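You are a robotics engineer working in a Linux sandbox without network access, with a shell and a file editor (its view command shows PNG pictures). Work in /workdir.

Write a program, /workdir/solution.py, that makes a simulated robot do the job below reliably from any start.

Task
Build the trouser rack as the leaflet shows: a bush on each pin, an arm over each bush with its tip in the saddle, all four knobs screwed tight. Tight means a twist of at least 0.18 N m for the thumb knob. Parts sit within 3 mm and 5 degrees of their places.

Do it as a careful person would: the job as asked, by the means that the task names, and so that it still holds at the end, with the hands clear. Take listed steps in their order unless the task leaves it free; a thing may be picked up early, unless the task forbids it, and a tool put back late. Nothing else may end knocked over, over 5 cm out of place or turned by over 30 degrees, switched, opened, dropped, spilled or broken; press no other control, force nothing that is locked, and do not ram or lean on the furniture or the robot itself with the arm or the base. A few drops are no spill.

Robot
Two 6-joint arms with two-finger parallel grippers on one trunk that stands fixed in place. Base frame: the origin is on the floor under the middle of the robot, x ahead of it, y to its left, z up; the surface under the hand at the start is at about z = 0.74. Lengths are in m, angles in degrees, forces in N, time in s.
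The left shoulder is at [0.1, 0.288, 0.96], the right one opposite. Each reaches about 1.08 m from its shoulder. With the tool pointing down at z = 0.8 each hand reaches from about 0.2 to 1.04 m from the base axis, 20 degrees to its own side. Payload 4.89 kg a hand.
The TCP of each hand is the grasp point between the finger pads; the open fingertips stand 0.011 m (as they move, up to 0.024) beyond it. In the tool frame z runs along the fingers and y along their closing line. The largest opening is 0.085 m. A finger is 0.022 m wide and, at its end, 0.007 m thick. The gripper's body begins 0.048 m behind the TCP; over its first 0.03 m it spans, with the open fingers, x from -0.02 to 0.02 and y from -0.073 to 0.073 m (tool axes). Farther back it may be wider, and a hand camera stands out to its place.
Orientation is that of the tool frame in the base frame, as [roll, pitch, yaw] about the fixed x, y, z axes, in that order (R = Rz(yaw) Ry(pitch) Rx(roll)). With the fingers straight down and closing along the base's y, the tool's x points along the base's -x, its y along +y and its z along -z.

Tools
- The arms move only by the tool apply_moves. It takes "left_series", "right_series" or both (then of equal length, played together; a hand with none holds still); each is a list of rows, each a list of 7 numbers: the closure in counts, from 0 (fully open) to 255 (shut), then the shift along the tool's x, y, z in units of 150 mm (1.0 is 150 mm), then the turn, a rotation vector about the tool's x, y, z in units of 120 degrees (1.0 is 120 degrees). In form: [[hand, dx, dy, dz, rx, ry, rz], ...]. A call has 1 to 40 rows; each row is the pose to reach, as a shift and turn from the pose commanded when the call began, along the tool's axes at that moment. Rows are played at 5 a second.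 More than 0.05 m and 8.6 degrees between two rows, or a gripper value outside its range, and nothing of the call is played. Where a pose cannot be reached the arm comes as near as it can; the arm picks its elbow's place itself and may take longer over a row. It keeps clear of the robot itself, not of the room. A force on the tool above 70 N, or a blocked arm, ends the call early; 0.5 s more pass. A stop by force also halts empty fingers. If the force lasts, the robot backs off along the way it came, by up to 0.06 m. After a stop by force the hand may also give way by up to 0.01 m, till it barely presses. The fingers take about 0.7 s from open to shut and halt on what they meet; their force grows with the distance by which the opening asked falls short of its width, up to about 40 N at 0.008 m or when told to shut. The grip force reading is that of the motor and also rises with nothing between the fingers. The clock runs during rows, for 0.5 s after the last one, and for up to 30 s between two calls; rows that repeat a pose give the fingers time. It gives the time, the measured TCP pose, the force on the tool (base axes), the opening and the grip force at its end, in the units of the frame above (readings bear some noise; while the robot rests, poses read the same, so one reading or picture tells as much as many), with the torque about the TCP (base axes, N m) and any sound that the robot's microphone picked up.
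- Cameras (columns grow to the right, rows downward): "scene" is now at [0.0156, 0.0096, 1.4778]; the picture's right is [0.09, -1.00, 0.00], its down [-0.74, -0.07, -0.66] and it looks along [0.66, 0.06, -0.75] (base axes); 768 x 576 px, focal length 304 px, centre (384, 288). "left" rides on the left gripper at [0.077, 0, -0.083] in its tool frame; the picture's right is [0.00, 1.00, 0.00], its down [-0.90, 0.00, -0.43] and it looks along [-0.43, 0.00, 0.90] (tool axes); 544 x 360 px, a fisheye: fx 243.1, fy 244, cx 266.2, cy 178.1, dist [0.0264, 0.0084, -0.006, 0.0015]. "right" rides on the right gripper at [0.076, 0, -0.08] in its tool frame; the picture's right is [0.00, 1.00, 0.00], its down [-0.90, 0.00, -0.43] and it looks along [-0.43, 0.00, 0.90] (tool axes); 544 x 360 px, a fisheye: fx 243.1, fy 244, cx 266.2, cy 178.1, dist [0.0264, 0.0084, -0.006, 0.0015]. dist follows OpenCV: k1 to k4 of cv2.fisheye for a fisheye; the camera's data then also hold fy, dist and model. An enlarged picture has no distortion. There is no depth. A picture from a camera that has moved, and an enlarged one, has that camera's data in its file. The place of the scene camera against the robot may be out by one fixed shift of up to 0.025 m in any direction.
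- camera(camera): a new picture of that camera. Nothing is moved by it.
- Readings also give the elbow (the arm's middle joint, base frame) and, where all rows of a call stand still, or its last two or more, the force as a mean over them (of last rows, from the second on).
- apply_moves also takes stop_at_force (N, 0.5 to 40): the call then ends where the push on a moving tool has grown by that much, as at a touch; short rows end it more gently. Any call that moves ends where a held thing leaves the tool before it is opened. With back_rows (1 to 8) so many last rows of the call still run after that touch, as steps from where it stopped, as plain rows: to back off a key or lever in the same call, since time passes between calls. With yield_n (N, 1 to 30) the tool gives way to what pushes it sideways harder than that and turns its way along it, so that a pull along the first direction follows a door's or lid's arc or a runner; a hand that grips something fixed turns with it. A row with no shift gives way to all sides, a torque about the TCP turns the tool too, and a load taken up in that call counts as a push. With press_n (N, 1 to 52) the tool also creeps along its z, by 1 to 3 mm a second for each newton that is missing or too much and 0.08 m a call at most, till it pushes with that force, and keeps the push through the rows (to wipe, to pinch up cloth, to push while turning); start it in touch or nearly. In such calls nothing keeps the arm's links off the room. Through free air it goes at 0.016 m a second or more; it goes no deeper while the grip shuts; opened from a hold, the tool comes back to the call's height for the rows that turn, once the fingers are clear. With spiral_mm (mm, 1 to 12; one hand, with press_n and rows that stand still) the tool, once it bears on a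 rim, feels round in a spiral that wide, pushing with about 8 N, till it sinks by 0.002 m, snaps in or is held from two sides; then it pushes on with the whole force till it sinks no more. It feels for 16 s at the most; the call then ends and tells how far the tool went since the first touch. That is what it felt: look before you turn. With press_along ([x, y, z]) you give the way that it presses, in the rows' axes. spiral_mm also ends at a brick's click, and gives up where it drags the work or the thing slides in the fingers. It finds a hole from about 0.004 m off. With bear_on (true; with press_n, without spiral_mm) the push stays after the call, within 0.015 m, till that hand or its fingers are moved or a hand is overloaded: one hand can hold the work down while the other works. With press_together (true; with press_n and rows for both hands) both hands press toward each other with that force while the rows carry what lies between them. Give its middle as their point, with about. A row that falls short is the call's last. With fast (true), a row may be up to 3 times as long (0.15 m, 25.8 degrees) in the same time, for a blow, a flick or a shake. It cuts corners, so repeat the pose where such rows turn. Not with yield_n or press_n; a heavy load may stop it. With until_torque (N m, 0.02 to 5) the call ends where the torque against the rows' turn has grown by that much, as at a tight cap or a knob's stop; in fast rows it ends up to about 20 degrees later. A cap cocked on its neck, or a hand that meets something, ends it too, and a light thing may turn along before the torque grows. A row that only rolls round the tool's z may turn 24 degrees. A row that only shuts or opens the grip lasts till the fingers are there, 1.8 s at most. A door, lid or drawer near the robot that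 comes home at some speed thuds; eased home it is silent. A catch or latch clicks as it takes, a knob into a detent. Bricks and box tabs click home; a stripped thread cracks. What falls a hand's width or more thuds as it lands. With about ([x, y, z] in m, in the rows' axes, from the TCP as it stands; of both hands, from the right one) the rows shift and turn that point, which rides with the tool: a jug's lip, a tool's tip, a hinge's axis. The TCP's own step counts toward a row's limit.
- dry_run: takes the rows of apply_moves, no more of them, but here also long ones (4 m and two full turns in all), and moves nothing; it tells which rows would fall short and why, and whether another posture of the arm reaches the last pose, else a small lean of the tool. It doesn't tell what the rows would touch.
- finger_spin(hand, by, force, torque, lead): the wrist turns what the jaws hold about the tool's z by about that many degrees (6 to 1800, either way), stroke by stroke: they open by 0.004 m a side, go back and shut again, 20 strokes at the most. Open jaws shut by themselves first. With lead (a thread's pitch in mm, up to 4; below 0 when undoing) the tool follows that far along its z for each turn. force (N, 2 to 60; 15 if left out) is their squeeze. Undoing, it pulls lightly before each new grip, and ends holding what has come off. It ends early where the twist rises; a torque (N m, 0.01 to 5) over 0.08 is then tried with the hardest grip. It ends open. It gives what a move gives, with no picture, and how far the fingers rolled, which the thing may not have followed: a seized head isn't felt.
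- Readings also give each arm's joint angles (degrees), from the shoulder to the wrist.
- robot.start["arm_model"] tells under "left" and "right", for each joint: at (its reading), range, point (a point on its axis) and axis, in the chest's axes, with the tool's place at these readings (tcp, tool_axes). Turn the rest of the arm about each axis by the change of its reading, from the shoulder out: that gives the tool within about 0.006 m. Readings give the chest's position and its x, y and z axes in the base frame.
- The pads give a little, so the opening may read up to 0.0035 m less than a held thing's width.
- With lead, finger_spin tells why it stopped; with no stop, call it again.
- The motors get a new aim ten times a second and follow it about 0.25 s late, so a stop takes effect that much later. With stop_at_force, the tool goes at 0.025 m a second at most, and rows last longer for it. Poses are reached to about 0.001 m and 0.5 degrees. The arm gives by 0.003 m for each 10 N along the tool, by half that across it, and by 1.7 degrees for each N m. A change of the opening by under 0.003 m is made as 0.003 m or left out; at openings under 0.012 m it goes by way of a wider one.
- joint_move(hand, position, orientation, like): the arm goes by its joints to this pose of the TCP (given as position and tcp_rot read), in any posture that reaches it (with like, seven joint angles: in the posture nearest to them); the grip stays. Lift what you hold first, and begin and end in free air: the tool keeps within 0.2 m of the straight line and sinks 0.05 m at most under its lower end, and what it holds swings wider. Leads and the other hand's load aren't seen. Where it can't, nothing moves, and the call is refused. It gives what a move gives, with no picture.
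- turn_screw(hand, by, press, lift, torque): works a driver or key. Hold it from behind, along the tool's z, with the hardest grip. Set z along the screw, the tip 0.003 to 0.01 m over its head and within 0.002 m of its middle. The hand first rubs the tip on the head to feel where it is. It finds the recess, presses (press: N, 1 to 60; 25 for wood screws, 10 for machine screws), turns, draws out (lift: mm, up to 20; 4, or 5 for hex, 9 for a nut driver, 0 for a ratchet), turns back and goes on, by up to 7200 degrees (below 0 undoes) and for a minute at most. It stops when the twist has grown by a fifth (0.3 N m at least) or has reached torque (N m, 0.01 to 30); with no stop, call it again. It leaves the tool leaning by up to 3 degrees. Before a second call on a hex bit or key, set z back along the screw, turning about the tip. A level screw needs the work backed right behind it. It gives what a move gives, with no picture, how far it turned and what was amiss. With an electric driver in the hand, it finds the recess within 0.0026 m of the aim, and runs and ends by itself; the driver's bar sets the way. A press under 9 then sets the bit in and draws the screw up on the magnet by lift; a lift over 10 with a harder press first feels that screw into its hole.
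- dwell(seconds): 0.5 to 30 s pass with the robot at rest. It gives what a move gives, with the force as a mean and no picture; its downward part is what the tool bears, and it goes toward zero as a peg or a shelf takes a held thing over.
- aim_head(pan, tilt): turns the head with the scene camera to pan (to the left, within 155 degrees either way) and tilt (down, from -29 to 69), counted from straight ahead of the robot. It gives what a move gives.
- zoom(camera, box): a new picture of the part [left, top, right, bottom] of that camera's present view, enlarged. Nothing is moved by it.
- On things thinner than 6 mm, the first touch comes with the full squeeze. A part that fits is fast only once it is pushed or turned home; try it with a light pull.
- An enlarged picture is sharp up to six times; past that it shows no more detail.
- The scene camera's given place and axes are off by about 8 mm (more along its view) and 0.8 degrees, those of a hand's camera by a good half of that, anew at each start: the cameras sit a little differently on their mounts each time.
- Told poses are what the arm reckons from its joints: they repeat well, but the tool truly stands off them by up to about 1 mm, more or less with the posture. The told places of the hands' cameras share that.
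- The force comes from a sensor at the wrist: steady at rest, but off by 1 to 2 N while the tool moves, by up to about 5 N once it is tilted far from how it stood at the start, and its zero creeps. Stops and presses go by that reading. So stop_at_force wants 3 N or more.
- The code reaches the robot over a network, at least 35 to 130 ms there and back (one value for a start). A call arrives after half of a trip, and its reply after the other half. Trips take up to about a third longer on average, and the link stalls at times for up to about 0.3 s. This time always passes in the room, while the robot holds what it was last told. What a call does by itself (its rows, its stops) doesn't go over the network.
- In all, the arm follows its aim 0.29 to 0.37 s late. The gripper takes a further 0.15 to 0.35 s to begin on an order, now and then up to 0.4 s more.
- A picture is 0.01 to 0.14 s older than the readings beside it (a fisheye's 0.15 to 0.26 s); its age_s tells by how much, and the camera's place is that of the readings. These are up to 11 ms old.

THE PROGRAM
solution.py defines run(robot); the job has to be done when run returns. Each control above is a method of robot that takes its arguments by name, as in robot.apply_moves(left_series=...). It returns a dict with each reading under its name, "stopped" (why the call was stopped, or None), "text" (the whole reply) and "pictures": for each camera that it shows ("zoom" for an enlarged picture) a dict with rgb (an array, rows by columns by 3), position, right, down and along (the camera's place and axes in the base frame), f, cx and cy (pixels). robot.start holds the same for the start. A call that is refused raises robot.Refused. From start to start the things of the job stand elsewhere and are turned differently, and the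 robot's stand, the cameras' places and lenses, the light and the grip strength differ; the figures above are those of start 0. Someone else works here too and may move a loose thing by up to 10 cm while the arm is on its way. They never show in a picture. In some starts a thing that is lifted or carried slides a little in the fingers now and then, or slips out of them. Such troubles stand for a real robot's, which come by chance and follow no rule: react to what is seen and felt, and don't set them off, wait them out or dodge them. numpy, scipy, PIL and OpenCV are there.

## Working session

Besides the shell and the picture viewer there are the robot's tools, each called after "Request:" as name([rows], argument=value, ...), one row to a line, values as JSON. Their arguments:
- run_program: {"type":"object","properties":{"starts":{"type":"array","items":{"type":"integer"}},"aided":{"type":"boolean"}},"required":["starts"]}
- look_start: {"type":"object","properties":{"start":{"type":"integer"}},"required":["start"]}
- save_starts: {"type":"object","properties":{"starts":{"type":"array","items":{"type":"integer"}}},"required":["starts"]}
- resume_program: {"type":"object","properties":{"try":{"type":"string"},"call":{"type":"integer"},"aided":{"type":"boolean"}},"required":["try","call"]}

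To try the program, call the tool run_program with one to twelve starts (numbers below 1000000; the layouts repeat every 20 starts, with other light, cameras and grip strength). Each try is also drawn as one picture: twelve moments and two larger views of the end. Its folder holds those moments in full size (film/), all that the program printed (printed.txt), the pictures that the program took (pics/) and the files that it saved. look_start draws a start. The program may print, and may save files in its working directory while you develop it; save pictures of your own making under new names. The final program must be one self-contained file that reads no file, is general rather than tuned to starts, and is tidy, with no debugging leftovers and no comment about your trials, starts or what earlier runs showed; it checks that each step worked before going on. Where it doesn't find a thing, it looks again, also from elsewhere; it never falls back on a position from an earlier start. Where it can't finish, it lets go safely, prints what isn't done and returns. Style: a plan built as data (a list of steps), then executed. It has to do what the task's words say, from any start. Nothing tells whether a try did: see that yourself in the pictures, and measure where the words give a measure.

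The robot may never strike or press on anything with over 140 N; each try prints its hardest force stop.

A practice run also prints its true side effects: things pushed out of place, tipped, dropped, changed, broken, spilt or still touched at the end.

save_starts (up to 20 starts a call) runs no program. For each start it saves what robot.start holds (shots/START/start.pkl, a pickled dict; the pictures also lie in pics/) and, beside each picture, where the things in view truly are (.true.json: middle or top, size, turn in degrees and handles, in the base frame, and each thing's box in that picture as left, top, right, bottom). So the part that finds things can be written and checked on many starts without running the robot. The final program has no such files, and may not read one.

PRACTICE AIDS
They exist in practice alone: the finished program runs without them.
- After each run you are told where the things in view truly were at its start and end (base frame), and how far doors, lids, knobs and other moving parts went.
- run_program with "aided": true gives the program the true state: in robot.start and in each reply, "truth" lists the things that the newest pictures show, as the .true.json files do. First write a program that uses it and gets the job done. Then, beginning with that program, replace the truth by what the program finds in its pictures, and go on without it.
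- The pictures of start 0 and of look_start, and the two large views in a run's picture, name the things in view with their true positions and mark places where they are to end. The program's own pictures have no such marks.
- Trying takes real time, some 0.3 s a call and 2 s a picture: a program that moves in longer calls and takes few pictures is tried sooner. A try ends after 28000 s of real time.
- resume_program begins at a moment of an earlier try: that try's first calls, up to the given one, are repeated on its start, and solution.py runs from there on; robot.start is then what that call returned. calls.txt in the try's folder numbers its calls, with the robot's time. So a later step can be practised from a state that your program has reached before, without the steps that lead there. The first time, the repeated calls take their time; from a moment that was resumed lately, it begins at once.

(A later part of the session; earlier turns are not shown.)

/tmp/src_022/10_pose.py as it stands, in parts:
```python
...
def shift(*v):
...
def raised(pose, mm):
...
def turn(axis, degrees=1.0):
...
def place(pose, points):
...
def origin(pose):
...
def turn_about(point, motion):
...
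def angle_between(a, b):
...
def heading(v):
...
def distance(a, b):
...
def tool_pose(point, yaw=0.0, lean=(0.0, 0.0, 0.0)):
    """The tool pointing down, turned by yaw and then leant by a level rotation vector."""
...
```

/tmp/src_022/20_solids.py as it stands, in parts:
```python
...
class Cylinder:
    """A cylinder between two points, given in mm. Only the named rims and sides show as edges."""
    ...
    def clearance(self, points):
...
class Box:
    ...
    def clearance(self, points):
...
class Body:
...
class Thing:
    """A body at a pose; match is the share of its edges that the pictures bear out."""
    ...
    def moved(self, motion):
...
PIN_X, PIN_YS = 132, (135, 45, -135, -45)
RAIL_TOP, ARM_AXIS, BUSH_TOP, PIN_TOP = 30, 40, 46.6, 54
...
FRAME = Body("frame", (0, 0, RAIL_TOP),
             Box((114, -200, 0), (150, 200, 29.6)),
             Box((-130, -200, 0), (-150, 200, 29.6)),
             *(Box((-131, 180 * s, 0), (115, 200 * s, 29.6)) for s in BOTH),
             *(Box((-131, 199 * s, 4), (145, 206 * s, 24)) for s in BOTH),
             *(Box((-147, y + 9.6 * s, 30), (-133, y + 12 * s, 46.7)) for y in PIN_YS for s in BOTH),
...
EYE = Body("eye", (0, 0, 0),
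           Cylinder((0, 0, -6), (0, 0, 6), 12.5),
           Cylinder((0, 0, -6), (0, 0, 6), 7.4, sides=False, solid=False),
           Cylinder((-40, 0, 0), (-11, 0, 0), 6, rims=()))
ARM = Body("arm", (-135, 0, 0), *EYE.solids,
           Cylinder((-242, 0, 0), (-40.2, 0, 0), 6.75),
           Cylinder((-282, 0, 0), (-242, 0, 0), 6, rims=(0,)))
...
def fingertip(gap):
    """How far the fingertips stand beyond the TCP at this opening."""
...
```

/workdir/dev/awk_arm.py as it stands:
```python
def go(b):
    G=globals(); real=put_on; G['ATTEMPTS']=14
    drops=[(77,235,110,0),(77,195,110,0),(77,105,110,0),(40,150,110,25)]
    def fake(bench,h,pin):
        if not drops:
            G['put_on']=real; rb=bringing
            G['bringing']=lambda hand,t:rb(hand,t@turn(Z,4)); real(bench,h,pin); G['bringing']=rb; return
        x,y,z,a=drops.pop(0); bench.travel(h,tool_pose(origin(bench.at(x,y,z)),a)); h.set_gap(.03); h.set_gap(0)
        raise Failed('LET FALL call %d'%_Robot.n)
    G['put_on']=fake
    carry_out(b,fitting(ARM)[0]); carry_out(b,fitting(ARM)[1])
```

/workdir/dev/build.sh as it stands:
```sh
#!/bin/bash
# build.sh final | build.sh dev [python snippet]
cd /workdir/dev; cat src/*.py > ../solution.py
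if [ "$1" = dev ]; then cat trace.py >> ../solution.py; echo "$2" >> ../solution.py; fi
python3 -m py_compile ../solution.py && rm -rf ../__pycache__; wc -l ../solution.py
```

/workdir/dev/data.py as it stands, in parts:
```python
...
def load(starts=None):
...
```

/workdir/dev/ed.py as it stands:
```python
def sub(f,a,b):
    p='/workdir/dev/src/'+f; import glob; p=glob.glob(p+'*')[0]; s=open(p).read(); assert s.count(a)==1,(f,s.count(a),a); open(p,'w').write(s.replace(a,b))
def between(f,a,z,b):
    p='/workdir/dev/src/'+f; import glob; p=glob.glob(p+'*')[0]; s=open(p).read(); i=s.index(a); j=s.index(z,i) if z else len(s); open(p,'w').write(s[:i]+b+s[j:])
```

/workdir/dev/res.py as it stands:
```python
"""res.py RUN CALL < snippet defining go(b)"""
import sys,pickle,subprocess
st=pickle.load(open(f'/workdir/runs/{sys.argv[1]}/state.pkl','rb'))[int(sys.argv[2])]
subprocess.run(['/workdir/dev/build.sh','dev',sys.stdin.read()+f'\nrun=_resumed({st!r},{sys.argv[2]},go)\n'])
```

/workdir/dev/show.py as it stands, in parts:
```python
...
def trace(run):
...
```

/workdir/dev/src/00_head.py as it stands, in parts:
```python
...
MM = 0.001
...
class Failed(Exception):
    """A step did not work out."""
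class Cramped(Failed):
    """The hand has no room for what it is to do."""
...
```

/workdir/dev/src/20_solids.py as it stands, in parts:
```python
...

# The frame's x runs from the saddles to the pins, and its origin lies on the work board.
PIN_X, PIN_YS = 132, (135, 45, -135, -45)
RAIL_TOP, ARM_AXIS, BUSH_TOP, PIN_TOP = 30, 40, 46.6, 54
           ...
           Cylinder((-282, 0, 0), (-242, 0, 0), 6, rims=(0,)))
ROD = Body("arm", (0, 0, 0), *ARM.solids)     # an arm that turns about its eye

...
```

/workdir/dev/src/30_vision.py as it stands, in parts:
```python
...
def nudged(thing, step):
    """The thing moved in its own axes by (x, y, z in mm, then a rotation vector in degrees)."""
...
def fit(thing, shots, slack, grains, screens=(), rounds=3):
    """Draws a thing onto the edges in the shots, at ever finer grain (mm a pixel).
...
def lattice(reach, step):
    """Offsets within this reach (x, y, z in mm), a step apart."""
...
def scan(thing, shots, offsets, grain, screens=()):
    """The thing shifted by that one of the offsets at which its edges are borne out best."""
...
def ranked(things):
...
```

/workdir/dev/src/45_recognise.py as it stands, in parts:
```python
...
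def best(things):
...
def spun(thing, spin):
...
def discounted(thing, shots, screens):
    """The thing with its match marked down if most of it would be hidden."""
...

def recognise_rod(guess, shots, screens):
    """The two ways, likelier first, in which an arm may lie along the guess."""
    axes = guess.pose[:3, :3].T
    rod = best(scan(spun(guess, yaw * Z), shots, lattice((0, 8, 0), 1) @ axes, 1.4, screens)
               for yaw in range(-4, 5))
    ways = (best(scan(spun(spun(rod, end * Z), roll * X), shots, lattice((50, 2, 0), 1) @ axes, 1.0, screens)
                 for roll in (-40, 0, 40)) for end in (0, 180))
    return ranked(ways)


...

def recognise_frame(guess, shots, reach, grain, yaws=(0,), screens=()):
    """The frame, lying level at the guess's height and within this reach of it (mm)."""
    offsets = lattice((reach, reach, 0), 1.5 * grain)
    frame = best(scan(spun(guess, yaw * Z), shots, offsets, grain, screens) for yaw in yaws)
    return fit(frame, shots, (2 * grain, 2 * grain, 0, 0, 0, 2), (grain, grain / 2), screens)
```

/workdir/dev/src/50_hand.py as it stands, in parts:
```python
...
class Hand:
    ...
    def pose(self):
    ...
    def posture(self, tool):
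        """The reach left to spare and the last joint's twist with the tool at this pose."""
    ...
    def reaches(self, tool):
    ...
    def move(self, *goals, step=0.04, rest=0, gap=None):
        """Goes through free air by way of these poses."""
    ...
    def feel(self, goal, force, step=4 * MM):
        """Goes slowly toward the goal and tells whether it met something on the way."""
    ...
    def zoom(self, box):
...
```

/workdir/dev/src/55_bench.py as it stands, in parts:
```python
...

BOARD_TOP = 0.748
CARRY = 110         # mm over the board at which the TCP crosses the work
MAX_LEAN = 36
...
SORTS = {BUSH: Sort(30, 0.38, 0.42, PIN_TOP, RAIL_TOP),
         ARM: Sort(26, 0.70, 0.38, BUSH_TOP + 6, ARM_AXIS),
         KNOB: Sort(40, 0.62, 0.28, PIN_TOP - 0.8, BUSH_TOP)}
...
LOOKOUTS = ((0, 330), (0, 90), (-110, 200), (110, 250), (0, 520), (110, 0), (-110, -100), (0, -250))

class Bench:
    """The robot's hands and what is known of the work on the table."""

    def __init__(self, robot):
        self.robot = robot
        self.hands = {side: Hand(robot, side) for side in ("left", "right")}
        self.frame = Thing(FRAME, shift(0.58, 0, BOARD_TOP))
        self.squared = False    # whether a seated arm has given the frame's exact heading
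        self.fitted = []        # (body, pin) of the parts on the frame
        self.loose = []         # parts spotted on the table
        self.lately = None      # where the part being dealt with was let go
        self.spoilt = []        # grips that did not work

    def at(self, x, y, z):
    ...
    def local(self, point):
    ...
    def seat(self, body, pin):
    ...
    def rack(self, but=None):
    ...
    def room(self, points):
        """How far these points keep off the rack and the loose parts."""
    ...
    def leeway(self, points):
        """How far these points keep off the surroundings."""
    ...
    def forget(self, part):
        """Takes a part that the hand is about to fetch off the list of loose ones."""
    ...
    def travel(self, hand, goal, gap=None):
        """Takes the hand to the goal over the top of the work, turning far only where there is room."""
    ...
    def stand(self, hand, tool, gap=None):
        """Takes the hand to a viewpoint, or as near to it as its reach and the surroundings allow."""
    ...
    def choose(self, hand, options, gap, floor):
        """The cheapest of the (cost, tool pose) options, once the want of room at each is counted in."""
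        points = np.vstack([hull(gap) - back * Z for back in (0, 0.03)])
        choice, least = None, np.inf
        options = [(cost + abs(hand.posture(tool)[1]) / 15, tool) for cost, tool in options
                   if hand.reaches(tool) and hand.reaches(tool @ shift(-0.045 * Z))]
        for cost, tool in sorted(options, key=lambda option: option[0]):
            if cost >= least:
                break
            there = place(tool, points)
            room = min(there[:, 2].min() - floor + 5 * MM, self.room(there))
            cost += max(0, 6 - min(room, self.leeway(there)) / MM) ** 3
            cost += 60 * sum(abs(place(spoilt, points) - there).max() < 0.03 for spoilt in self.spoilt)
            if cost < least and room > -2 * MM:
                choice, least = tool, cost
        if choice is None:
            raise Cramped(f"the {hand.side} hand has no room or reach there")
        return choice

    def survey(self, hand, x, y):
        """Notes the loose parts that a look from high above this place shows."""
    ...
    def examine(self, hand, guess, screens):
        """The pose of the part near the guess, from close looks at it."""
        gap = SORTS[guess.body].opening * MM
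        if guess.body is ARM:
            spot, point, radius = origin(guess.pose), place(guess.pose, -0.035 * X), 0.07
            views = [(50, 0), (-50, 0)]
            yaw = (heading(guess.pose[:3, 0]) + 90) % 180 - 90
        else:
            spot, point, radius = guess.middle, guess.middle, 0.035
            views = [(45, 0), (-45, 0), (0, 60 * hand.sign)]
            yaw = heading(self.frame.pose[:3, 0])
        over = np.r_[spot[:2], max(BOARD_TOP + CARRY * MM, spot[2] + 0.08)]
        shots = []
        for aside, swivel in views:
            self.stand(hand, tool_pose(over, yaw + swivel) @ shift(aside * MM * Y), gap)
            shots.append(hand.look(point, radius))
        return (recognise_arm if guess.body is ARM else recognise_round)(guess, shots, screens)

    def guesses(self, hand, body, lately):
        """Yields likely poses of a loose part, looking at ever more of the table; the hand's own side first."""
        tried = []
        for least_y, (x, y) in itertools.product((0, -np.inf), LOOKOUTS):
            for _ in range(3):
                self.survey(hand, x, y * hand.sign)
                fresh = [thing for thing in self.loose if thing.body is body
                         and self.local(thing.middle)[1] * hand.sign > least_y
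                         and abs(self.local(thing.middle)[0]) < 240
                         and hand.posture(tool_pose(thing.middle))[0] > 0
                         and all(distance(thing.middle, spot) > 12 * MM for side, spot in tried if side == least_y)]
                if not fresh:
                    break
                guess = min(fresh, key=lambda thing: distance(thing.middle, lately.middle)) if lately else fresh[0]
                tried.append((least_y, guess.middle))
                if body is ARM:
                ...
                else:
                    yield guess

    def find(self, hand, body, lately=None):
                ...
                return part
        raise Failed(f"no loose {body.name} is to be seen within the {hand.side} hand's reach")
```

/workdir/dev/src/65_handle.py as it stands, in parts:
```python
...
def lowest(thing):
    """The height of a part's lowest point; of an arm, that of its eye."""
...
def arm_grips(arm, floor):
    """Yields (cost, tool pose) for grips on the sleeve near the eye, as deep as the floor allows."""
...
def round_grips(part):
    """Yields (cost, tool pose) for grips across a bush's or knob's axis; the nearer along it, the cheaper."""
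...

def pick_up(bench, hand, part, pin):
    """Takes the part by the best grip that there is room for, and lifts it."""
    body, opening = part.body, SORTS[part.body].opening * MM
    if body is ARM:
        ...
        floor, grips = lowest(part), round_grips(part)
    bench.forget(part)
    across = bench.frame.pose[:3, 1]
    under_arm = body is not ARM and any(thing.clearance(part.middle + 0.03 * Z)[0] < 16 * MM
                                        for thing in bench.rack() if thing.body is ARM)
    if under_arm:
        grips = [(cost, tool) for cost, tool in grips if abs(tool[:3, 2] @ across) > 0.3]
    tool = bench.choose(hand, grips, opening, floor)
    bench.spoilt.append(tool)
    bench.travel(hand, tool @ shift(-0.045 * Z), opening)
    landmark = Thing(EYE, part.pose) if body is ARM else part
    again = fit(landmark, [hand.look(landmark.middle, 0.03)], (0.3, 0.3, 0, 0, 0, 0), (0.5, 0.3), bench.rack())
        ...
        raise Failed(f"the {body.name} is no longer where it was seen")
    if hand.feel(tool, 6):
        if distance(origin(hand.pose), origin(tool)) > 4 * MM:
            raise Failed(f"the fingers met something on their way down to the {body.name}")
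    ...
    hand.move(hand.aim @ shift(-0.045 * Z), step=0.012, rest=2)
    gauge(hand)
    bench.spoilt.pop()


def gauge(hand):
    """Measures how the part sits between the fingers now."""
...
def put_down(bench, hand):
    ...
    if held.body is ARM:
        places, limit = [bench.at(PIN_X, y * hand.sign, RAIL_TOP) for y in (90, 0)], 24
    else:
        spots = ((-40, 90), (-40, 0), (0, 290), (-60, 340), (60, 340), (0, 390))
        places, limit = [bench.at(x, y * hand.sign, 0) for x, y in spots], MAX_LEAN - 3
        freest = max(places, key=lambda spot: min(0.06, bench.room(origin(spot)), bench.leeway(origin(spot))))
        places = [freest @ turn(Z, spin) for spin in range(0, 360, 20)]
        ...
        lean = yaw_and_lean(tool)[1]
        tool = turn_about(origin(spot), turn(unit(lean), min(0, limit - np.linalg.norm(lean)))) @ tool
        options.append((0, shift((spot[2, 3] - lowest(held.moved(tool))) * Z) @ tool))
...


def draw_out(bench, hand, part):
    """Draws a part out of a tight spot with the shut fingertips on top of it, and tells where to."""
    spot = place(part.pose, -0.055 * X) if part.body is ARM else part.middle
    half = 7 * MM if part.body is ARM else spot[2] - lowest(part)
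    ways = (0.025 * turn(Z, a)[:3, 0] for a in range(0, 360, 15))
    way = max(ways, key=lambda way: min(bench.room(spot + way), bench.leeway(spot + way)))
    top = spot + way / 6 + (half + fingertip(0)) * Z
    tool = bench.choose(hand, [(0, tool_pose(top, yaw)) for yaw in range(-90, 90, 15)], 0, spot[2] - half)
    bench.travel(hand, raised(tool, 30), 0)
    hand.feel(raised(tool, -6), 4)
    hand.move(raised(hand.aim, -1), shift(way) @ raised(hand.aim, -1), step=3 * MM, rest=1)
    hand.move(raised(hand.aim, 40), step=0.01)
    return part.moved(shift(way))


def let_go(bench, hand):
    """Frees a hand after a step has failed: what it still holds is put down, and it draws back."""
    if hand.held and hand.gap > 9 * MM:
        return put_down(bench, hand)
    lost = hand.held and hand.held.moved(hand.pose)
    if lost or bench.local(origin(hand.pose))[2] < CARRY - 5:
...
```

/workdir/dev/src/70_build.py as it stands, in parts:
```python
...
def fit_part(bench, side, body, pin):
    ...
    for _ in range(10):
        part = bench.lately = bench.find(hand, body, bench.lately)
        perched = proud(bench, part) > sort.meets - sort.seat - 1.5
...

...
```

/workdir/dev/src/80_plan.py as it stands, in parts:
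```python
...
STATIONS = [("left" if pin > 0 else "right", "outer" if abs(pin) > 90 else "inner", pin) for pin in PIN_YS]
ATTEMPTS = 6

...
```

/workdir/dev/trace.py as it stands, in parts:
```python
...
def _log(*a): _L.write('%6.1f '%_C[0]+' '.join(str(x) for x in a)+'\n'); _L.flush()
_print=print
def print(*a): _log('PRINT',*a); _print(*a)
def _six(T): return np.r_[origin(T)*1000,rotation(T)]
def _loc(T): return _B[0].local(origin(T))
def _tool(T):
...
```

View /tmp/m.png

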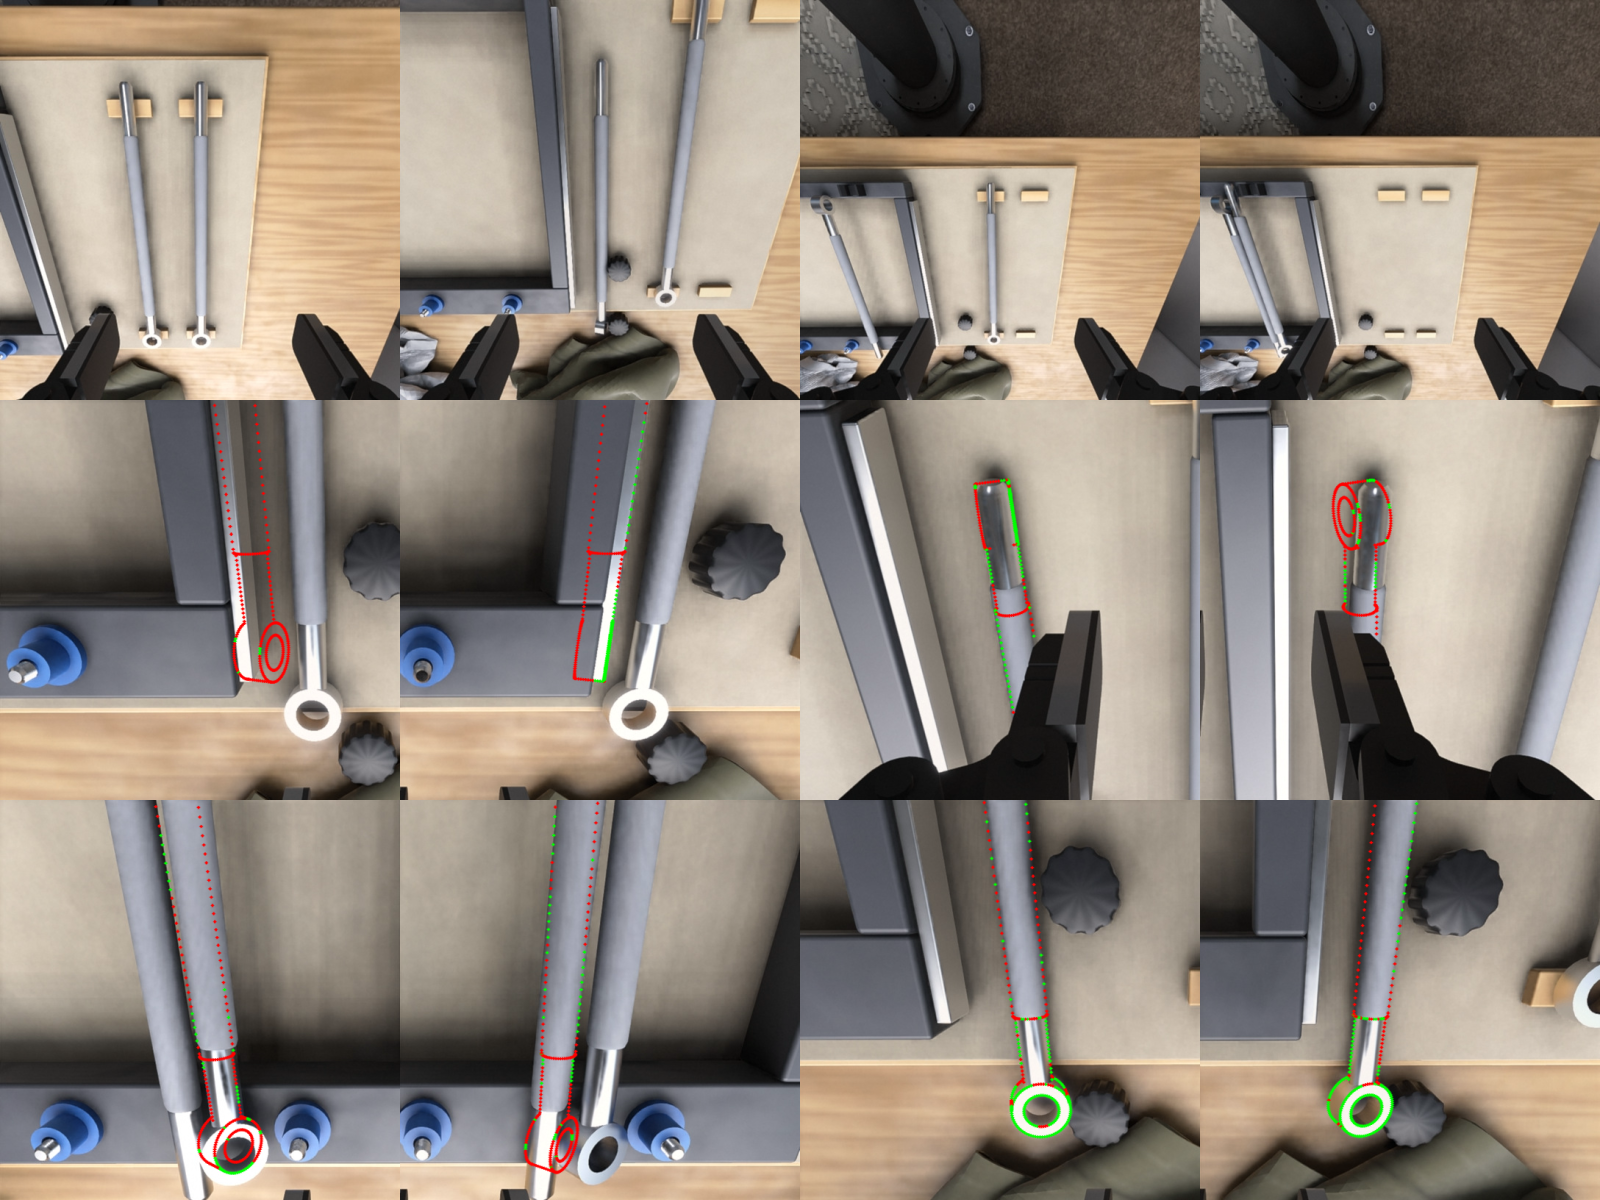

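```bash
cd /workdir/dev
python3 - <<'E'
from ed import *
sub('20','''ROD = Body(''','''SLEEVE = Body("sleeve", (-135, 0, 0), Cylinder((-195, 0, 0), (-75, 0, 0), 6.75, rims=()))
ROD = Body(''')
between('45','def recognise_rod(','def recognise_frame(','''def weakest(thing, shots, grain, screens):
    """The thing with the match of the shot that bears it out least."""
    return Thing(thing.body, thing.pose,
                 min(fit(thing, [shot], np.zeros(6), (grain,), screens, rounds=1).match for shot in shots))


def recognise_eye(pose, shots, offsets, grains, screens):
    """An arm's eye at one of these offsets from the pose, however it is rolled."""
    eyes = (Thing(EYE, pose @ turn(X, roll)) for roll in range(-80, 81, 20))
    rough = ranked(scan(eye, shots, offsets, grains[0], screens) for eye in eyes)
    close = (fit(eye, shots, (3, 3, 3, 15, 3, 1), grains, screens) for eye in rough[:5])
    return best(discounted(weakest(eye, shots, grains[-1], screens), shots, screens) for eye in close)


def recognise_rod(guess, shots, screens):
    """The rough pose of an arm near the guess, from wide views: first its sleeve, then the end with the eye."""
    level = Thing(SLEEVE, shift(*guess.middle[:2], BOARD_TOP + 0.026) @ turn(Z, heading(guess.pose[:3, 0]))
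                  @ shift(-SLEEVE.middle))
    band = lattice((0, 5, 10), 1) * [1, 1.2, 3] @ level.pose[:3, :3].T
    turns = list(itertools.product((-5, 0, 5), np.arange(-12, 12.1, 1.5)))
    rough = (best(scan(nudged(level, np.r_[0, aside, 0, 0, pitch, yaw]), shots, band, 1.4) for pitch, yaw in turns)
             for aside in range(-39, 40, 13))
    sleeves = ranked(fit(sleeve, shots, (0, 2, 4, 0, 4, 2), (1.4, 0.7)) for sleeve in rough
                     if min(thing.clearance(sleeve.middle)[0] for thing in screens) > 2 * MM)
    eyes = [recognise_eye(spun(sleeve, end * Z).pose, shots, lattice((70, 1, 0), 1) @ sleeve.pose[:3, :3].T,
                          (1.0, 0.7), screens) for sleeve in sleeves[:3] for end in (0, 180)]
    return [Thing(ARM, eye.pose, eye.match) for eye in ranked(eyes)[:2] if eye.match > 0.25]


def recognise_arm(guess, shots, screens):
    """The pose of an arm near the guess: first its eye, then the way that its rod runs from there."""
    eye = recognise_eye(guess.pose, shots, lattice((20, 14, 14), 2), (1.0, 0.5, 0.25), screens)
    across = np.cross(Z, eye.pose[:3, 0])
    rods = (Thing(ROD, turn_about(eye.middle, turn(across, pitch)) @ eye.pose) for pitch in (-3, 0, 3))
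    rod = best(fit(rod, shots, (0, 0, 0, 0, 3, 3), (1.4, 0.7, 0.35), screens) for rod in rods)
    return Thing(ARM, rod.pose @ turn(X, 180 * (rod.axis[2] < 0)), min(eye.match, 1.5 * rod.match))


''')
sub('55','BOARD_TOP = 0.748\n','')
sub('20','''# The frame's x runs''','''BOARD_TOP = 0.748
# The frame's x runs''')
between('55','    def guesses(self','        raise Failed(f"no loose','''    def overlook(self, hand, guess):
        """Likely poses of the part near the guess; an arm is seen as a whole to tell how it lies."""
        if guess.body is not ARM:
            return [guess]
        over, shots = tool_pose(np.r_[guess.middle[:2], BOARD_TOP + 0.2], lengthways(guess)), []
        for aside in (0.055, -0.055):
            self.stand(hand, over @ shift(aside * Y), gap=0.085)
            shots.append(hand.zoom((115, 0, 417, 302)))
        return recognise_rod(guess, shots, self.rack())

    def guesses(self, hand, body):
        """Yields likely poses of a loose part: where it lately was, then on ever more of the table."""
        if self.lately:
            yield self.lately
            if body is ARM:
                yield from self.overlook(hand, self.lately)
        for least_y in (0, -np.inf):        # the hand's own side first
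            tried = []
            for x, y in LOOKOUTS:
                for _ in range(3):
                    self.survey(hand, x, y * hand.sign)
                    fresh = [thing for thing in self.loose if thing.body is body
                             and self.local(thing.middle)[1] * hand.sign > least_y
                             and abs(self.local(thing.middle)[0]) < 260
                             and hand.posture(tool_pose(thing.middle))[0] > 0
                             and all(distance(thing.middle, spot) > 12 * MM for spot in tried)]
                    if not fresh:
                        break
                    near = (self.lately or self.frame).middle
                    guess = min(fresh, key=lambda thing: distance(thing.middle, near) / 0.3 - thing.match)
                    tried.append(guess.middle)
                    yield from self.overlook(hand, guess)

    def find(self, hand, body):
        """The pose of a part of this body that is not fitted yet."""
        for guess in self.guesses(hand, body):
            part = self.examine(hand, guess, self.rack())
            taken = any(distance(part.middle, self.seat(*it).middle) < 0.01 for it in self.fitted if it[0] is body)
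            if part.match > SORTS[body].recognised and not taken:
                return part
''')
sub('55','''            yaw = (heading(guess.pose[:3, 0]) + 90) % 180 - 90
''','''            yaw = lengthways(guess)
''')
sub('55','''class Bench:''','''def lengthways(arm):
    """The smaller of the two yaws at which the tool lies along the arm."""
    return (heading(arm.pose[:3, 0]) + 90) % 180 - 90


class Bench:''')
sub('55','''            cost += 60 * sum(abs(place(spoilt, points) - there).max() < 0.03 for spoilt in self.spoilt)
            if cost < least and room > -2 * MM:''','''            if cost < least and room > 0:''')
sub('55','# grips that did not work','# grips on that part that did not work')
sub('20','(135, 45, -135, -45)','(45, 135, -45, -135)')
between('65','def pick_up(','    bench.travel(hand, tool @ shift(-0.045','''def under_arm(bench, part):
    over = part.middle + 0.03 * Z
    return part.body is not ARM and any(it.clearance(over)[0] < 16 * MM for it in bench.rack() if it.body is ARM)


def best_grip(bench, hand, part, pin):
    """The best grip that there is room for; what lies under a fitted arm is gripped from the side."""
    if len(bench.spoilt) > 1:
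        raise Cramped(f"the {part.body.name} cannot be gripped where it is")
    if part.body is ARM:
        floor = min(bench.frame.pose[2, 3], place(part.pose, -0.055 * X)[2] - 7 * MM)
        to_seat = bench.seat(ARM, pin).pose @ turn(Z, -heading(part.pose[:3, 0])) @ shift(-origin(part.pose))
        grips = [(cost, tool) for cost, tool in arm_grips(part, floor) if hand.reaches(to_seat @ tool)]
    else:
        floor, grips = lowest(part), round_grips(part)
    if under_arm(bench, part):
        grips = [(cost, tool) for cost, tool in grips if abs(tool[:3, 2] @ bench.frame.pose[:3, 1]) > 0.3]
    grips = [(cost + 60 * any(np.allclose(tool, it, atol=0.4) for it in bench.spoilt), tool) for cost, tool in grips]
    return bench.choose(hand, grips, SORTS[part.body].opening * MM, floor)


def pick_up(bench, hand, part, tool):
    """Grips the part with the tool at this pose, and lifts it."""
    body, opening = part.body, SORTS[part.body].opening * MM
''')
sub('65','''    if hand.feel(tool, 6):
        if distance(origin(hand.pose), origin(tool)) > 4 * MM:''','''    bench.spoilt.append(tool)
    if hand.feel(tool, 6):
        if distance(origin(hand.pose), origin(tool)) > 4 * MM:''')
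sub('65','''    if under_arm:
        out = shift(''','''    bench.spoilt.clear()
    if under_arm(bench, part):
        across = bench.frame.pose[:3, 1]
        out = shift(''')
sub('65','''    gauge(hand)
    bench.spoilt.pop()
''','''    gauge(hand)
''')
sub('65','''        places, limit = [bench.at(PIN_X, y * hand.sign, RAIL_TOP) for y in (90, 0)], 24
''','''        places = [bench.at(PIN_X, y * hand.sign, RAIL_TOP) for y in (90, 0)]
''')
sub('65','''        places, limit = [bench.at(x, y * hand.sign, 0) for x, y in spots], MAX_LEAN - 3
''','''        places = [bench.at(x, y * hand.sign, 0) for x, y in spots]
''')
sub('65','min(0, limit - np.linalg.norm(lean))','min(0, MAX_LEAN - 3 - np.linalg.norm(lean))')
between('65','def draw_out(','def let_go(','''def draw_out(bench, hand, part):
    """Draws a part out of a tight spot with the shut fingertips on its top, an arm by its eye; tells where to."""
    spot = grip = part.middle
    headings = np.arange(0, 360, 15)
    if part.body is ARM:
        spot, grip = origin(part.pose), place(part.pose, -0.07 * X)
        headings = lengthways(part) + np.array([-90, 90])
    way = max((0.025 * turn(Z, a)[:3, 0] for a in headings),
              key=lambda way: bench.room(grip + way / 3) + min(bench.room(grip + way), bench.leeway(spot + way)))
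    top = spot + way / 8 + (spot[2] - lowest(part) + fingertip(0)) * Z
    tool = bench.choose(hand, [(0, tool_pose(top, yaw)) for yaw in range(-180, 180, 15)], 0, lowest(part))
    bench.spoilt.clear()
    bench.travel(hand, raised(tool, 30), 0)
    hand.feel(raised(tool, -6), 4)
    hand.move(raised(hand.aim, -1), shift(way) @ raised(hand.aim, -1), step=3 * MM, rest=1)
    hand.move(raised(hand.aim, 40), step=0.01)
    return part.moved(shift(way))


''')
sub('70','''    try:
        pick_up(bench, hand, part, pin)
    except Cramped:''','''    bench.forget(part)
    try:
        pick_up(bench, hand, part, best_grip(bench, hand, part, pin))
    except Cramped:''')
sub('80','ATTEMPTS = 6','ATTEMPTS = 8')
E
grep -h choose ../runs/022_*/log.txt | awk '{for(i=1;i<=NF;i++) if($i=="room") print $(i+1)}' | sort -n | head -12 | tr '\n' ' '
cat > t_arm.py <<'E'
from show import *
for run in ('025_start101','022_start104','022_start107'):
    shot,E,S=trace(run); ST=pickle.load(open(f'/workdir/runs/{run}/state.pkl','rb')); F=Thing(FRAME,np.array(ST[max(ST)]['frame'])); out=[]
    for n,(name,i,j,b,P,m) in enumerate(E):
        if name=='examine' and b=='ARM' and not (run[:3]=='025' and 11<n<25):
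            t=time.time(); r=recognise_arm(Thing(ARM,P),[shot(x) for x in range(i,j)],[F]); out.append('#%d %.2f>%.2f d%.0f t%.0f'%(n,m,r.match,distance(origin(P),origin(r.pose))/MM,angle_between(r.axis,Z)))
    print(run,' | '.join(out),time.time()-t)
E
python3 t_arm.py
```

```text
-8.1 -7.0 -5.5 2.7 3.7 4.4 4.5 5.3 5.3 5.5 5.8 5.9 025_start101 #0 0.32>0.17 d9 t83 | #1 0.66>0.66 d0 t0 | #3 0.82>0.81 d0 t4 | #4 0.73>0.66 d0 t4 | #6 0.49>0.30 d16 t85 | #7 0.37>0.19 d14 t82 | #8 0.28>0.19 d23 t71 | #9 0.75>0.72 d0 t4 | #10 0.78>0.76 d0 t15 | #11 0.78>0.76 d0 t15 | #25 0.78>0.74 d0 t15 | #26 0.24>0.26 d17 t62 | #27 0.40>0.17 d4 t81 | #28 0.35>0.19 d8 t75 | #29 0.39>0.17 d5 t43 | #30 0.40>0.17 d15 t78 | #32 0.36>0.19 d3 t79 | #33 0.33>0.19 d8 t46 | #34 0.67>0.64 d0 t1 | #36 0.46>0.04 d0 t48 | #37 0.42>0.06 d20 t41 | #38 0.44>0.15 d11 t38 | #39 0.42>0.06 d5 t53 | #40 0.40>0.01 d15 t45 | #41 0.29>0.02 d18 t7 | #42 0.33>0.16 d18 t76 | #43 0.70>0.62 d1 t2 | #44 0.69>0.64 d1 t0 | #45 0.68>0.67 d1 t1 0.9628252983093262
022_start104 #20 0.68>0.63 d0 t15 | #25 0.67>0.65 d0 t2 | #26 0.68>0.65 d0 t0 | #27 0.70>0.68 d0 t1 | #28 0.70>0.65 d0 t1 | #33 0.69>0.66 d0 t2 | #34 0.71>0.69 d0 t0 | #35 0.78>0.75 d0 t0 | #40 0.79>0.77 d0 t2 | #41 0.74>0.73 d0 t0 | #42 0.76>0.73 d0 t0 | #47 0.78>0.77 d0 t2 | #48 0.73>0.70 d0 t0 1.2052669525146484
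022_start107 #22 0.75>0.73 d0 t23 | #27 0.70>0.68 d0 t2 | #28 0.65>0.65 d0 t0 | #29 0.65>0.63 d0 t1 | #34 0.70>0.69 d0 t2 | #35 0.68>0.69 d0 t0 | #36 0.68>0.63 d0 t1 | #41 0.69>0.69 d0 t0 | #42 0.69>0.65 d0 t1 | #47 0.67>0.64 d0 t1 | #48 0.63>0.63 d1 t1 1.2823293209075928
```

```bash
cd /workdir/dev; python3 - <<'E'
from ed import *
sub('70','bench.find(hand, body, bench.lately)','bench.find(hand, body)')
s=open('trace.py').read()
s=s.replace("def print(*a): _log('PRINT',*a); _print(*a)","def print(*a):\n    _log('PRINT',*a)\n    if 'Trying' not in str(a[0]): _print(str(a[0])[:90])")
open('trace.py','w').write(s)
E
cat > lg.sh <<'E'
#!/bin/bash
# lg.sh RUN from to [exclude-regex]: condensed log
awk -v a=$2 -v b=$3 '$1>=a && $1<=b' /workdir/runs/$1/log.txt | grep -Ev "${4:-STOP|feel False|gauge|sight|press F|slide_on|roll|steady}" | sed -E 's/Trying to [^:]*//; s/ +/ /g; s/\[ /[/g; s/\| truth //g; s/carry_out //; s/recognise_//; s/; the commanded.*//' | cut -c1-170
E
chmod +x lg.sh; python3 res.py 022_start101 159 < awk_arm.py
```

```text
1609 ../solution.py
```

Request:
resume_program(try="022_start101", call=159, aided=true)

```text
start 101: the program ran to its end; ended at 767 s after 307 calls; force stops 0; side effects: none; picture: runs/026_start101/film.png
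truly, at the start (base frame, m): rack frame middle [0.532, -0.034, 0.775], turned -90.0 degrees; nylon bush middle [0.488, 0.404, 0.756], turned -5.0 degrees; trouser arm middle [0.53, 0.281, 0.762], turned -90.0 degrees; nylon bush middle [0.486, 0.215, 0.756], turned -90.0 degrees; trouser arm middle [0.53, 0.346, 0.762], turned -90.0 degrees; nylon bush middle [0.446, -0.285, 0.756], turned -94.0 degrees; trouser arm middle [0.533, -0.349, 0.762], turned -90.0 degrees; nylon bush middle [0.437, -0.459, 0.756], turned -63.0 degrees; trouser arm middle [0.533, -0.414, 0.762], turned -90.0 degrees; thumb knob middle [0.708, 0.205, 0.754], turned 21.0 degrees; thumb knob middle [0.636, 0.216, 0.756], turned -90.0 degrees; thumb knob middle [0.568, -0.284, 0.756], turned -90.0 degrees; thumb knob middle [0.678, -0.279, 0.756], turned -176.0 degrees; cream work board middle [0.532, -0.034, 0.748], turned -90.0 degrees; rack leaflet middle [0.888, -0.477, 0.873], turned -94.0 degrees; white lounge t-shirt middle [0.838, -0.132, 0.784], its own corners (two of the hem, then the upper outer ends) [[0.932, -0.124, 0.743], [0.828, -0.15, 0.742], [0.919, -0.003, 0.752], [0.907, -0.192, 0.741]], the middle of its top edge [0.728, -0.1, 0.745], 12% lying open
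truly, at the end (base frame, m): rack frame middle [0.532, -0.035, 0.775], turned -90.0 degrees; nylon bush middle [0.663, 0.101, 0.786], turned -34.0 degrees; trouser arm middle [0.531, 0.161, 0.785], turned -89.0 degrees; nylon bush middle [0.663, 0.011, 0.786], turned -109.0 degrees; trouser arm middle [0.528, 0.01, 0.788], turned -90.0 degrees; nylon bush middle [0.664, -0.079, 0.786], turned -79.0 degrees; trouser arm middle [0.533, -0.349, 0.762], turned -90.0 degrees; nylon bush middle [0.665, -0.169, 0.786], turned -34.0 degrees; trouser arm middle [0.533, -0.414, 0.762], turned -90.0 degrees; thumb knob middle [0.708, 0.205, 0.754], turned 21.0 degrees; thumb knob middle [0.634, 0.245, 0.756], turned -93.0 degrees; thumb knob middle [0.568, -0.284, 0.756], turned -90.0 degrees; thumb knob middle [0.678, -0.279, 0.756], turned -176.0 degrees; white lounge t-shirt middle [0.838, -0.132, 0.784], its own corners (two of the hem, then the upper outer ends) [[0.932, -0.124, 0.743], [0.828, -0.15, 0.742], [0.919, -0.003, 0.752], [0.907, -0.192, 0.741]], the middle of its top edge [0.728, -0.1, 0.745], 12% lying open; cream work board middle [0.532, -0.034, 0.748], turned -90.0 degrees; rack leaflet middle [0.888, -0.477, 0.873], turned -94.0 degrees
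```

```bash
cd /workdir/dev; ./lg.sh 026_start101 0 9999 | head -60
```

```text
 293.2 survey s0 a[-19 313]0.98 a[-20 381]0.98 k[167 237]1.13 k[94 249]1.13
 297.7 rod s2 arm [135. 313.9 14.5] tilt 1.1 hd 1.3 m 0.58 d[0.4 -4.1 -0.4] t0 / arm [-131.4 308.3 -10. ] tilt 41.0 hd -177.1 m 0.28 d[3.5 -1.3 -32.8] t0
 305.8 examine #0 arm [134.6 314.9 14.7] tilt 0.6 hd 0.0 m 0.65 d[-0.1 -0.1 -0.3] t0
 305.8 choose [79.4 315.2 27.7] yaw 0 lean [0. -1.] room 25.4 lee 29 floor 4.5
 319.7 TEXT heard: thud
 321.1 PRINT : LET FALL call 181
 328.6 examine #2 arm [135. 223.5 7.3] tilt 3.6 hd -2.2 m 0.81 d[-0.1 0.8 -1. ] t4
 328.6 choose [135.1 226.6 37.7] yaw -15 lean [-0. -0.] room 5.6 lee 23 floor 13.5
 335.3 feel True F [-0.7 1. 1.4] err [0.4 0.1 4.1]
 339.8 draw_out arm [136.1 248.5 7.3] tilt 3.6 hd -2.2 m 0.81 d[0.9 25.8 -1. ] t4
 343.8 examine #3 arm [135.8 244.7 7.5] tilt 3.9 hd -1.0 m 0.70 d[-1.5 19.2 -1.4] t4
 343.8 choose [80.5 246. 24.4] yaw -1 lean [-0. -1.] room 13.3 lee 40 floor 1.6
 349.9 feel True F [-0.5 1. 1.3] err [-0.9 0.1 15.5]
 349.9 PRINT : the fingers met something on their way down to the arm
 356.8 examine #4 arm [135.9 244.5 7.5] tilt 3.8 hd -0.9 m 0.69 d[-1.4 18.8 -1.6] t4
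 356.8 choose [80.6 245.7 24.3] yaw -1 lean [-0. -1.] room 13.1 lee 40 floor 1.5
 362.8 feel True F [-0.5 0. 1.3] err [-0.1 0.1 15.7]
 362.8 PRINT : the fingers met something on their way down to the arm
 369.7 examine #5 arm [135.9 244.7 7.4] tilt 3.6 hd -1.7 m 0.70 d[-1.3 20.8 -0.9] t4
 369.7 choose [136. 247.8 37.8] yaw -0 lean [0. -0.] room 7.0 lee 31 floor 13.5
 376.4 feel True F [-0.5 0.7 1.6] err [0.3 0.2 4. ]
 380.9 draw_out arm [136.8 269.7 7.4] tilt 3.6 hd -1.7 m 0.70 d[-0.6 45.7 -0.9] t4
 384.9 examine #6 arm [136.6 265.1 6.8] tilt 4.0 hd 0.9 m 0.67 d[-2.7 25. -2.9] t4
 384.9 choose [81.2 264.5 23.3] yaw 1 lean [0. -1.] room 23.0 lee 30 floor 1.5
 390.9 feel True F [-0.3 0.8 1.1] err [-0.7 0.2 16.3]
 390.9 PRINT : the fingers met something on their way down to the arm
 397.9 examine #7 arm [136.4 265.3 6.8] tilt 3.7 hd 2.5 m 0.68 d[-2.9 21.4 -1.6] t4
 397.9 choose [81.2 263.1 23.9] yaw -177 lean [0. -1.] room 22.5 lee 24 floor 1.6
 410.3 feel True F [-0.4 0.8 0.9] err [-0.1 -0.2 16. ]
 410.3 PRINT : the fingers met something on their way down to the arm
 423.7 examine #8 arm [136.3 265.3 7.5] tilt 3.9 hd 3.5 m 0.68 d[-2.9 19.1 -1.2] t4
 423.7 choose [136.4 262.1 38. ] yaw -0 lean [0. -0.] room 13.1 lee 26 floor 13.7
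 430.5 feel True F [-0.6 0.1 2.3] err [-0. 0.2 3.9]
 435.0 draw_out arm [137.6 240.3 7.5] tilt 3.9 hd 3.5 m 0.68 d[-1.4 -5.9 -1.2] t4
 439.0 examine #9 arm [137.7 243.6 7.9] tilt 3.8 hd -0.4 m 0.68 d[-2.6 -20.3 -0.7] t4
 439.0 choose [82.4 244.4 24.8] yaw -0 lean [-0. -1.] room 11.8 lee 40 floor 1.6
 445.5 feel True F [0.2 0.8 -0.3] err [-0.1 0.4 8.9]
 445.5 PRINT : the fingers met something on their way down to the arm
 452.2 examine #10 arm [137.7 241.9 7. ] tilt 3.6 hd -2.7 m 0.71 d[-1.5 -15.8 -1.1] t4
 452.2 choose [82.6 244.8 24.2] yaw -3 lean [-0. -1.] room 11.9 lee 39 floor 1.6
 466.0 TEXT heard: thud
 467.5 PRINT : LET FALL call 266
 474.3 examine #12 arm [150.9 185.9 10.7] tilt 15.9 hd 0.3 m 0.03 d[16.2 -9.6 -17. ] t10
 480.4 rod s37 
 485.6 survey s38 a[-19 381]0.98 k[168 237]1.16 k[92 278]1.14
 490.4 rod s40 arm [133.8 378.8 14.8] tilt 2.3 hd 2.5 m 0.54 d[-1. -7. 5.7] t0 / arm [-131. 390.9 -1.9] tilt 71.5 hd 176.4 m 0.29 d[3.6 1. -13.6] t0
 499.2 examine #13 arm [135.1 379.7 13.8] tilt 0.7 hd 0.1 m 0.66 d[0.1 -0.4 -1.5] t0
 499.2 choose [80. 379.9 26.7] yaw 0 lean [0. -1.] room 52.9 lee 29 floor 3.5
 514.7 TEXT heard: thud
 516.1 PRINT : LET FALL call 296
 523.6 examine #15 arm [146.5 108.9 18.9] tilt 61.6 hd -2.2 m 0.06 d[12.1 10.1 -21.5] t0
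 529.7 rod s49 arm [134.1 104.3 36.4] tilt 0.5 hd 0.1 m 0.61 d[-0.5 0.1 1.6] t0 / arm [-136.3 105.2 34.9] tilt 67.4 hd 179.8 m 0.31 d[-0.9 -0.8 2.3] t0
 537.7 examine #16 arm [134.3 104.8 36.2] tilt 0.1 hd 0.0 m 0.68 d[-0.3 0.7 0.4] t0
 537.7 choose [79.3 105. 49.7] yaw 0 lean [0. -0.] room 23.6 lee 88 floor 26.6
 551.2 TEXT heard: thud
 552.6 PRINT : LET FALL call 320
 559.9 examine #18 arm [93.7 161. 7.9] tilt 7.6 hd 22.8 m 0.69 d[3.3 -11.2 0.3] t8
 559.9 choose [44.8 140.7 27.9] yaw 23 lean [-3. 6.] room 12.1 lee 93 floor 4.0
 569.5 choose [76.3 45.5 52.9] yaw 1 lean [-2. 0.] room 26.9 lee 90 floor 29.1
 586.4 feel True F [-0.7 0.5 0.8] err [0. 0.1 6.7]
```

```bash
cd /workdir/dev; ./lg.sh 026_start101 586.5 9999 | grep -v survey | head -30; python3 show.py 026_start101 3 6 s36 s37 s38 s39
```

```text
 592.9 examine #23 arm [131.9 45.3 48.7] tilt 2.6 hd 4.7 m 0.74 d[0. 0.9 0.7] t3
 598.6 feel True F [-0.9 0. 0.9] err [0.4 -0.1 7.9]
 608.3 press_home None
 612.2 examine #24 arm [133.7 45.3 40.1] tilt 0.9 hd 4.5 m 0.69 d[-0.4 0.4 0.9] t1
 624.7 feel True F [1.3 2.7 -0.5] err [0.5 0.7 2.2]
 627.2 lay_tip None
 632.0 examine #25 arm [132.7 45.2 40.6] tilt 0.3 hd 0.1 m 0.69 d[0.2 0.6 1.4] t0
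 632.0 ===== put the arm on the inner left pin True real 364 call 374
 694.2 rod s89 arm [137.3 -315.7 12.1] tilt 1.0 hd 1.8 m 0.63 d[1.3 -5. -3.4] t0 / arm [-93.3 -314. 9.5] tilt 92.7 hd 177.8 m 0.34 d[40.5 -4.9 -2.9] t0
 702.4 examine #26 arm [135.6 -314.7 13.9] tilt 0.4 hd 0.4 m 0.69 d[-0.5 -0.8 -0.3] t0
 702.4 PRINT : the left hand has no room or reach there
 707.5 examine #27 arm [135.8 -315.1 13.4] tilt 0.5 hd 0.4 m 0.69 d[-0.2 -1.2 -1. ] t0
 707.5 PRINT : the left hand has no room or reach there
 712.4 examine #28 arm [135.7 -315.1 13.4] tilt 0.5 hd 0.5 m 0.65 d[-0.4 -1.3 -1.1] t0
 712.4 PRINT : the left hand has no room or reach there
 717.3 examine #29 arm [135. -314.6 15.1] tilt 0.6 hd 0.4 m 0.68 d[-1. -0.7 1.1] t0
 717.3 PRINT : the left hand has no room or reach there
 722.2 examine #30 arm [135.6 -314.9 14. ] tilt 0.3 hd 0.4 m 0.64 d[-0.5 -0.9 0.1] t0
 722.2 PRINT : the left hand has no room or reach there
 727.2 examine #31 arm [135.7 -314.9 13.9] tilt 0.5 hd 0.5 m 0.67 d[-0.3 -1.1 -0.6] t0
 727.2 PRINT : the left hand has no room or reach there
 732.1 examine #32 arm [135.1 -314.6 14.7] tilt 0.6 hd 0.4 m 0.68 d[-1. -0.7 0.5] t0
 732.1 PRINT : the left hand has no room or reach there
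 737.0 examine #33 arm [135.7 -315.1 13.5] tilt 0.4 hd 0.4 m 0.62 d[-0.3 -1. -0.5] t0
 737.0 PRINT : the left hand has no room or reach there
 742.0 examine #34 arm [134.9 -314.8 14.7] tilt 0.3 hd 0.3 m 0.64 d[-1.2 -0.7 0.9] t0
 742.0 PRINT : the left hand has no room or reach there
 746.9 examine #35 arm [135.7 -314.9 13.9] tilt 0.5 hd 0.4 m 0.67 d[-0.4 -1. -0.3] t0
 746.9 PRINT : the left hand has no room or reach there
 751.9 examine #36 arm [135.9 -315. 13.4] tilt 0.5 hd 0.4 m 0.70 d[-0.1 -1.1 -0.9] t0
```

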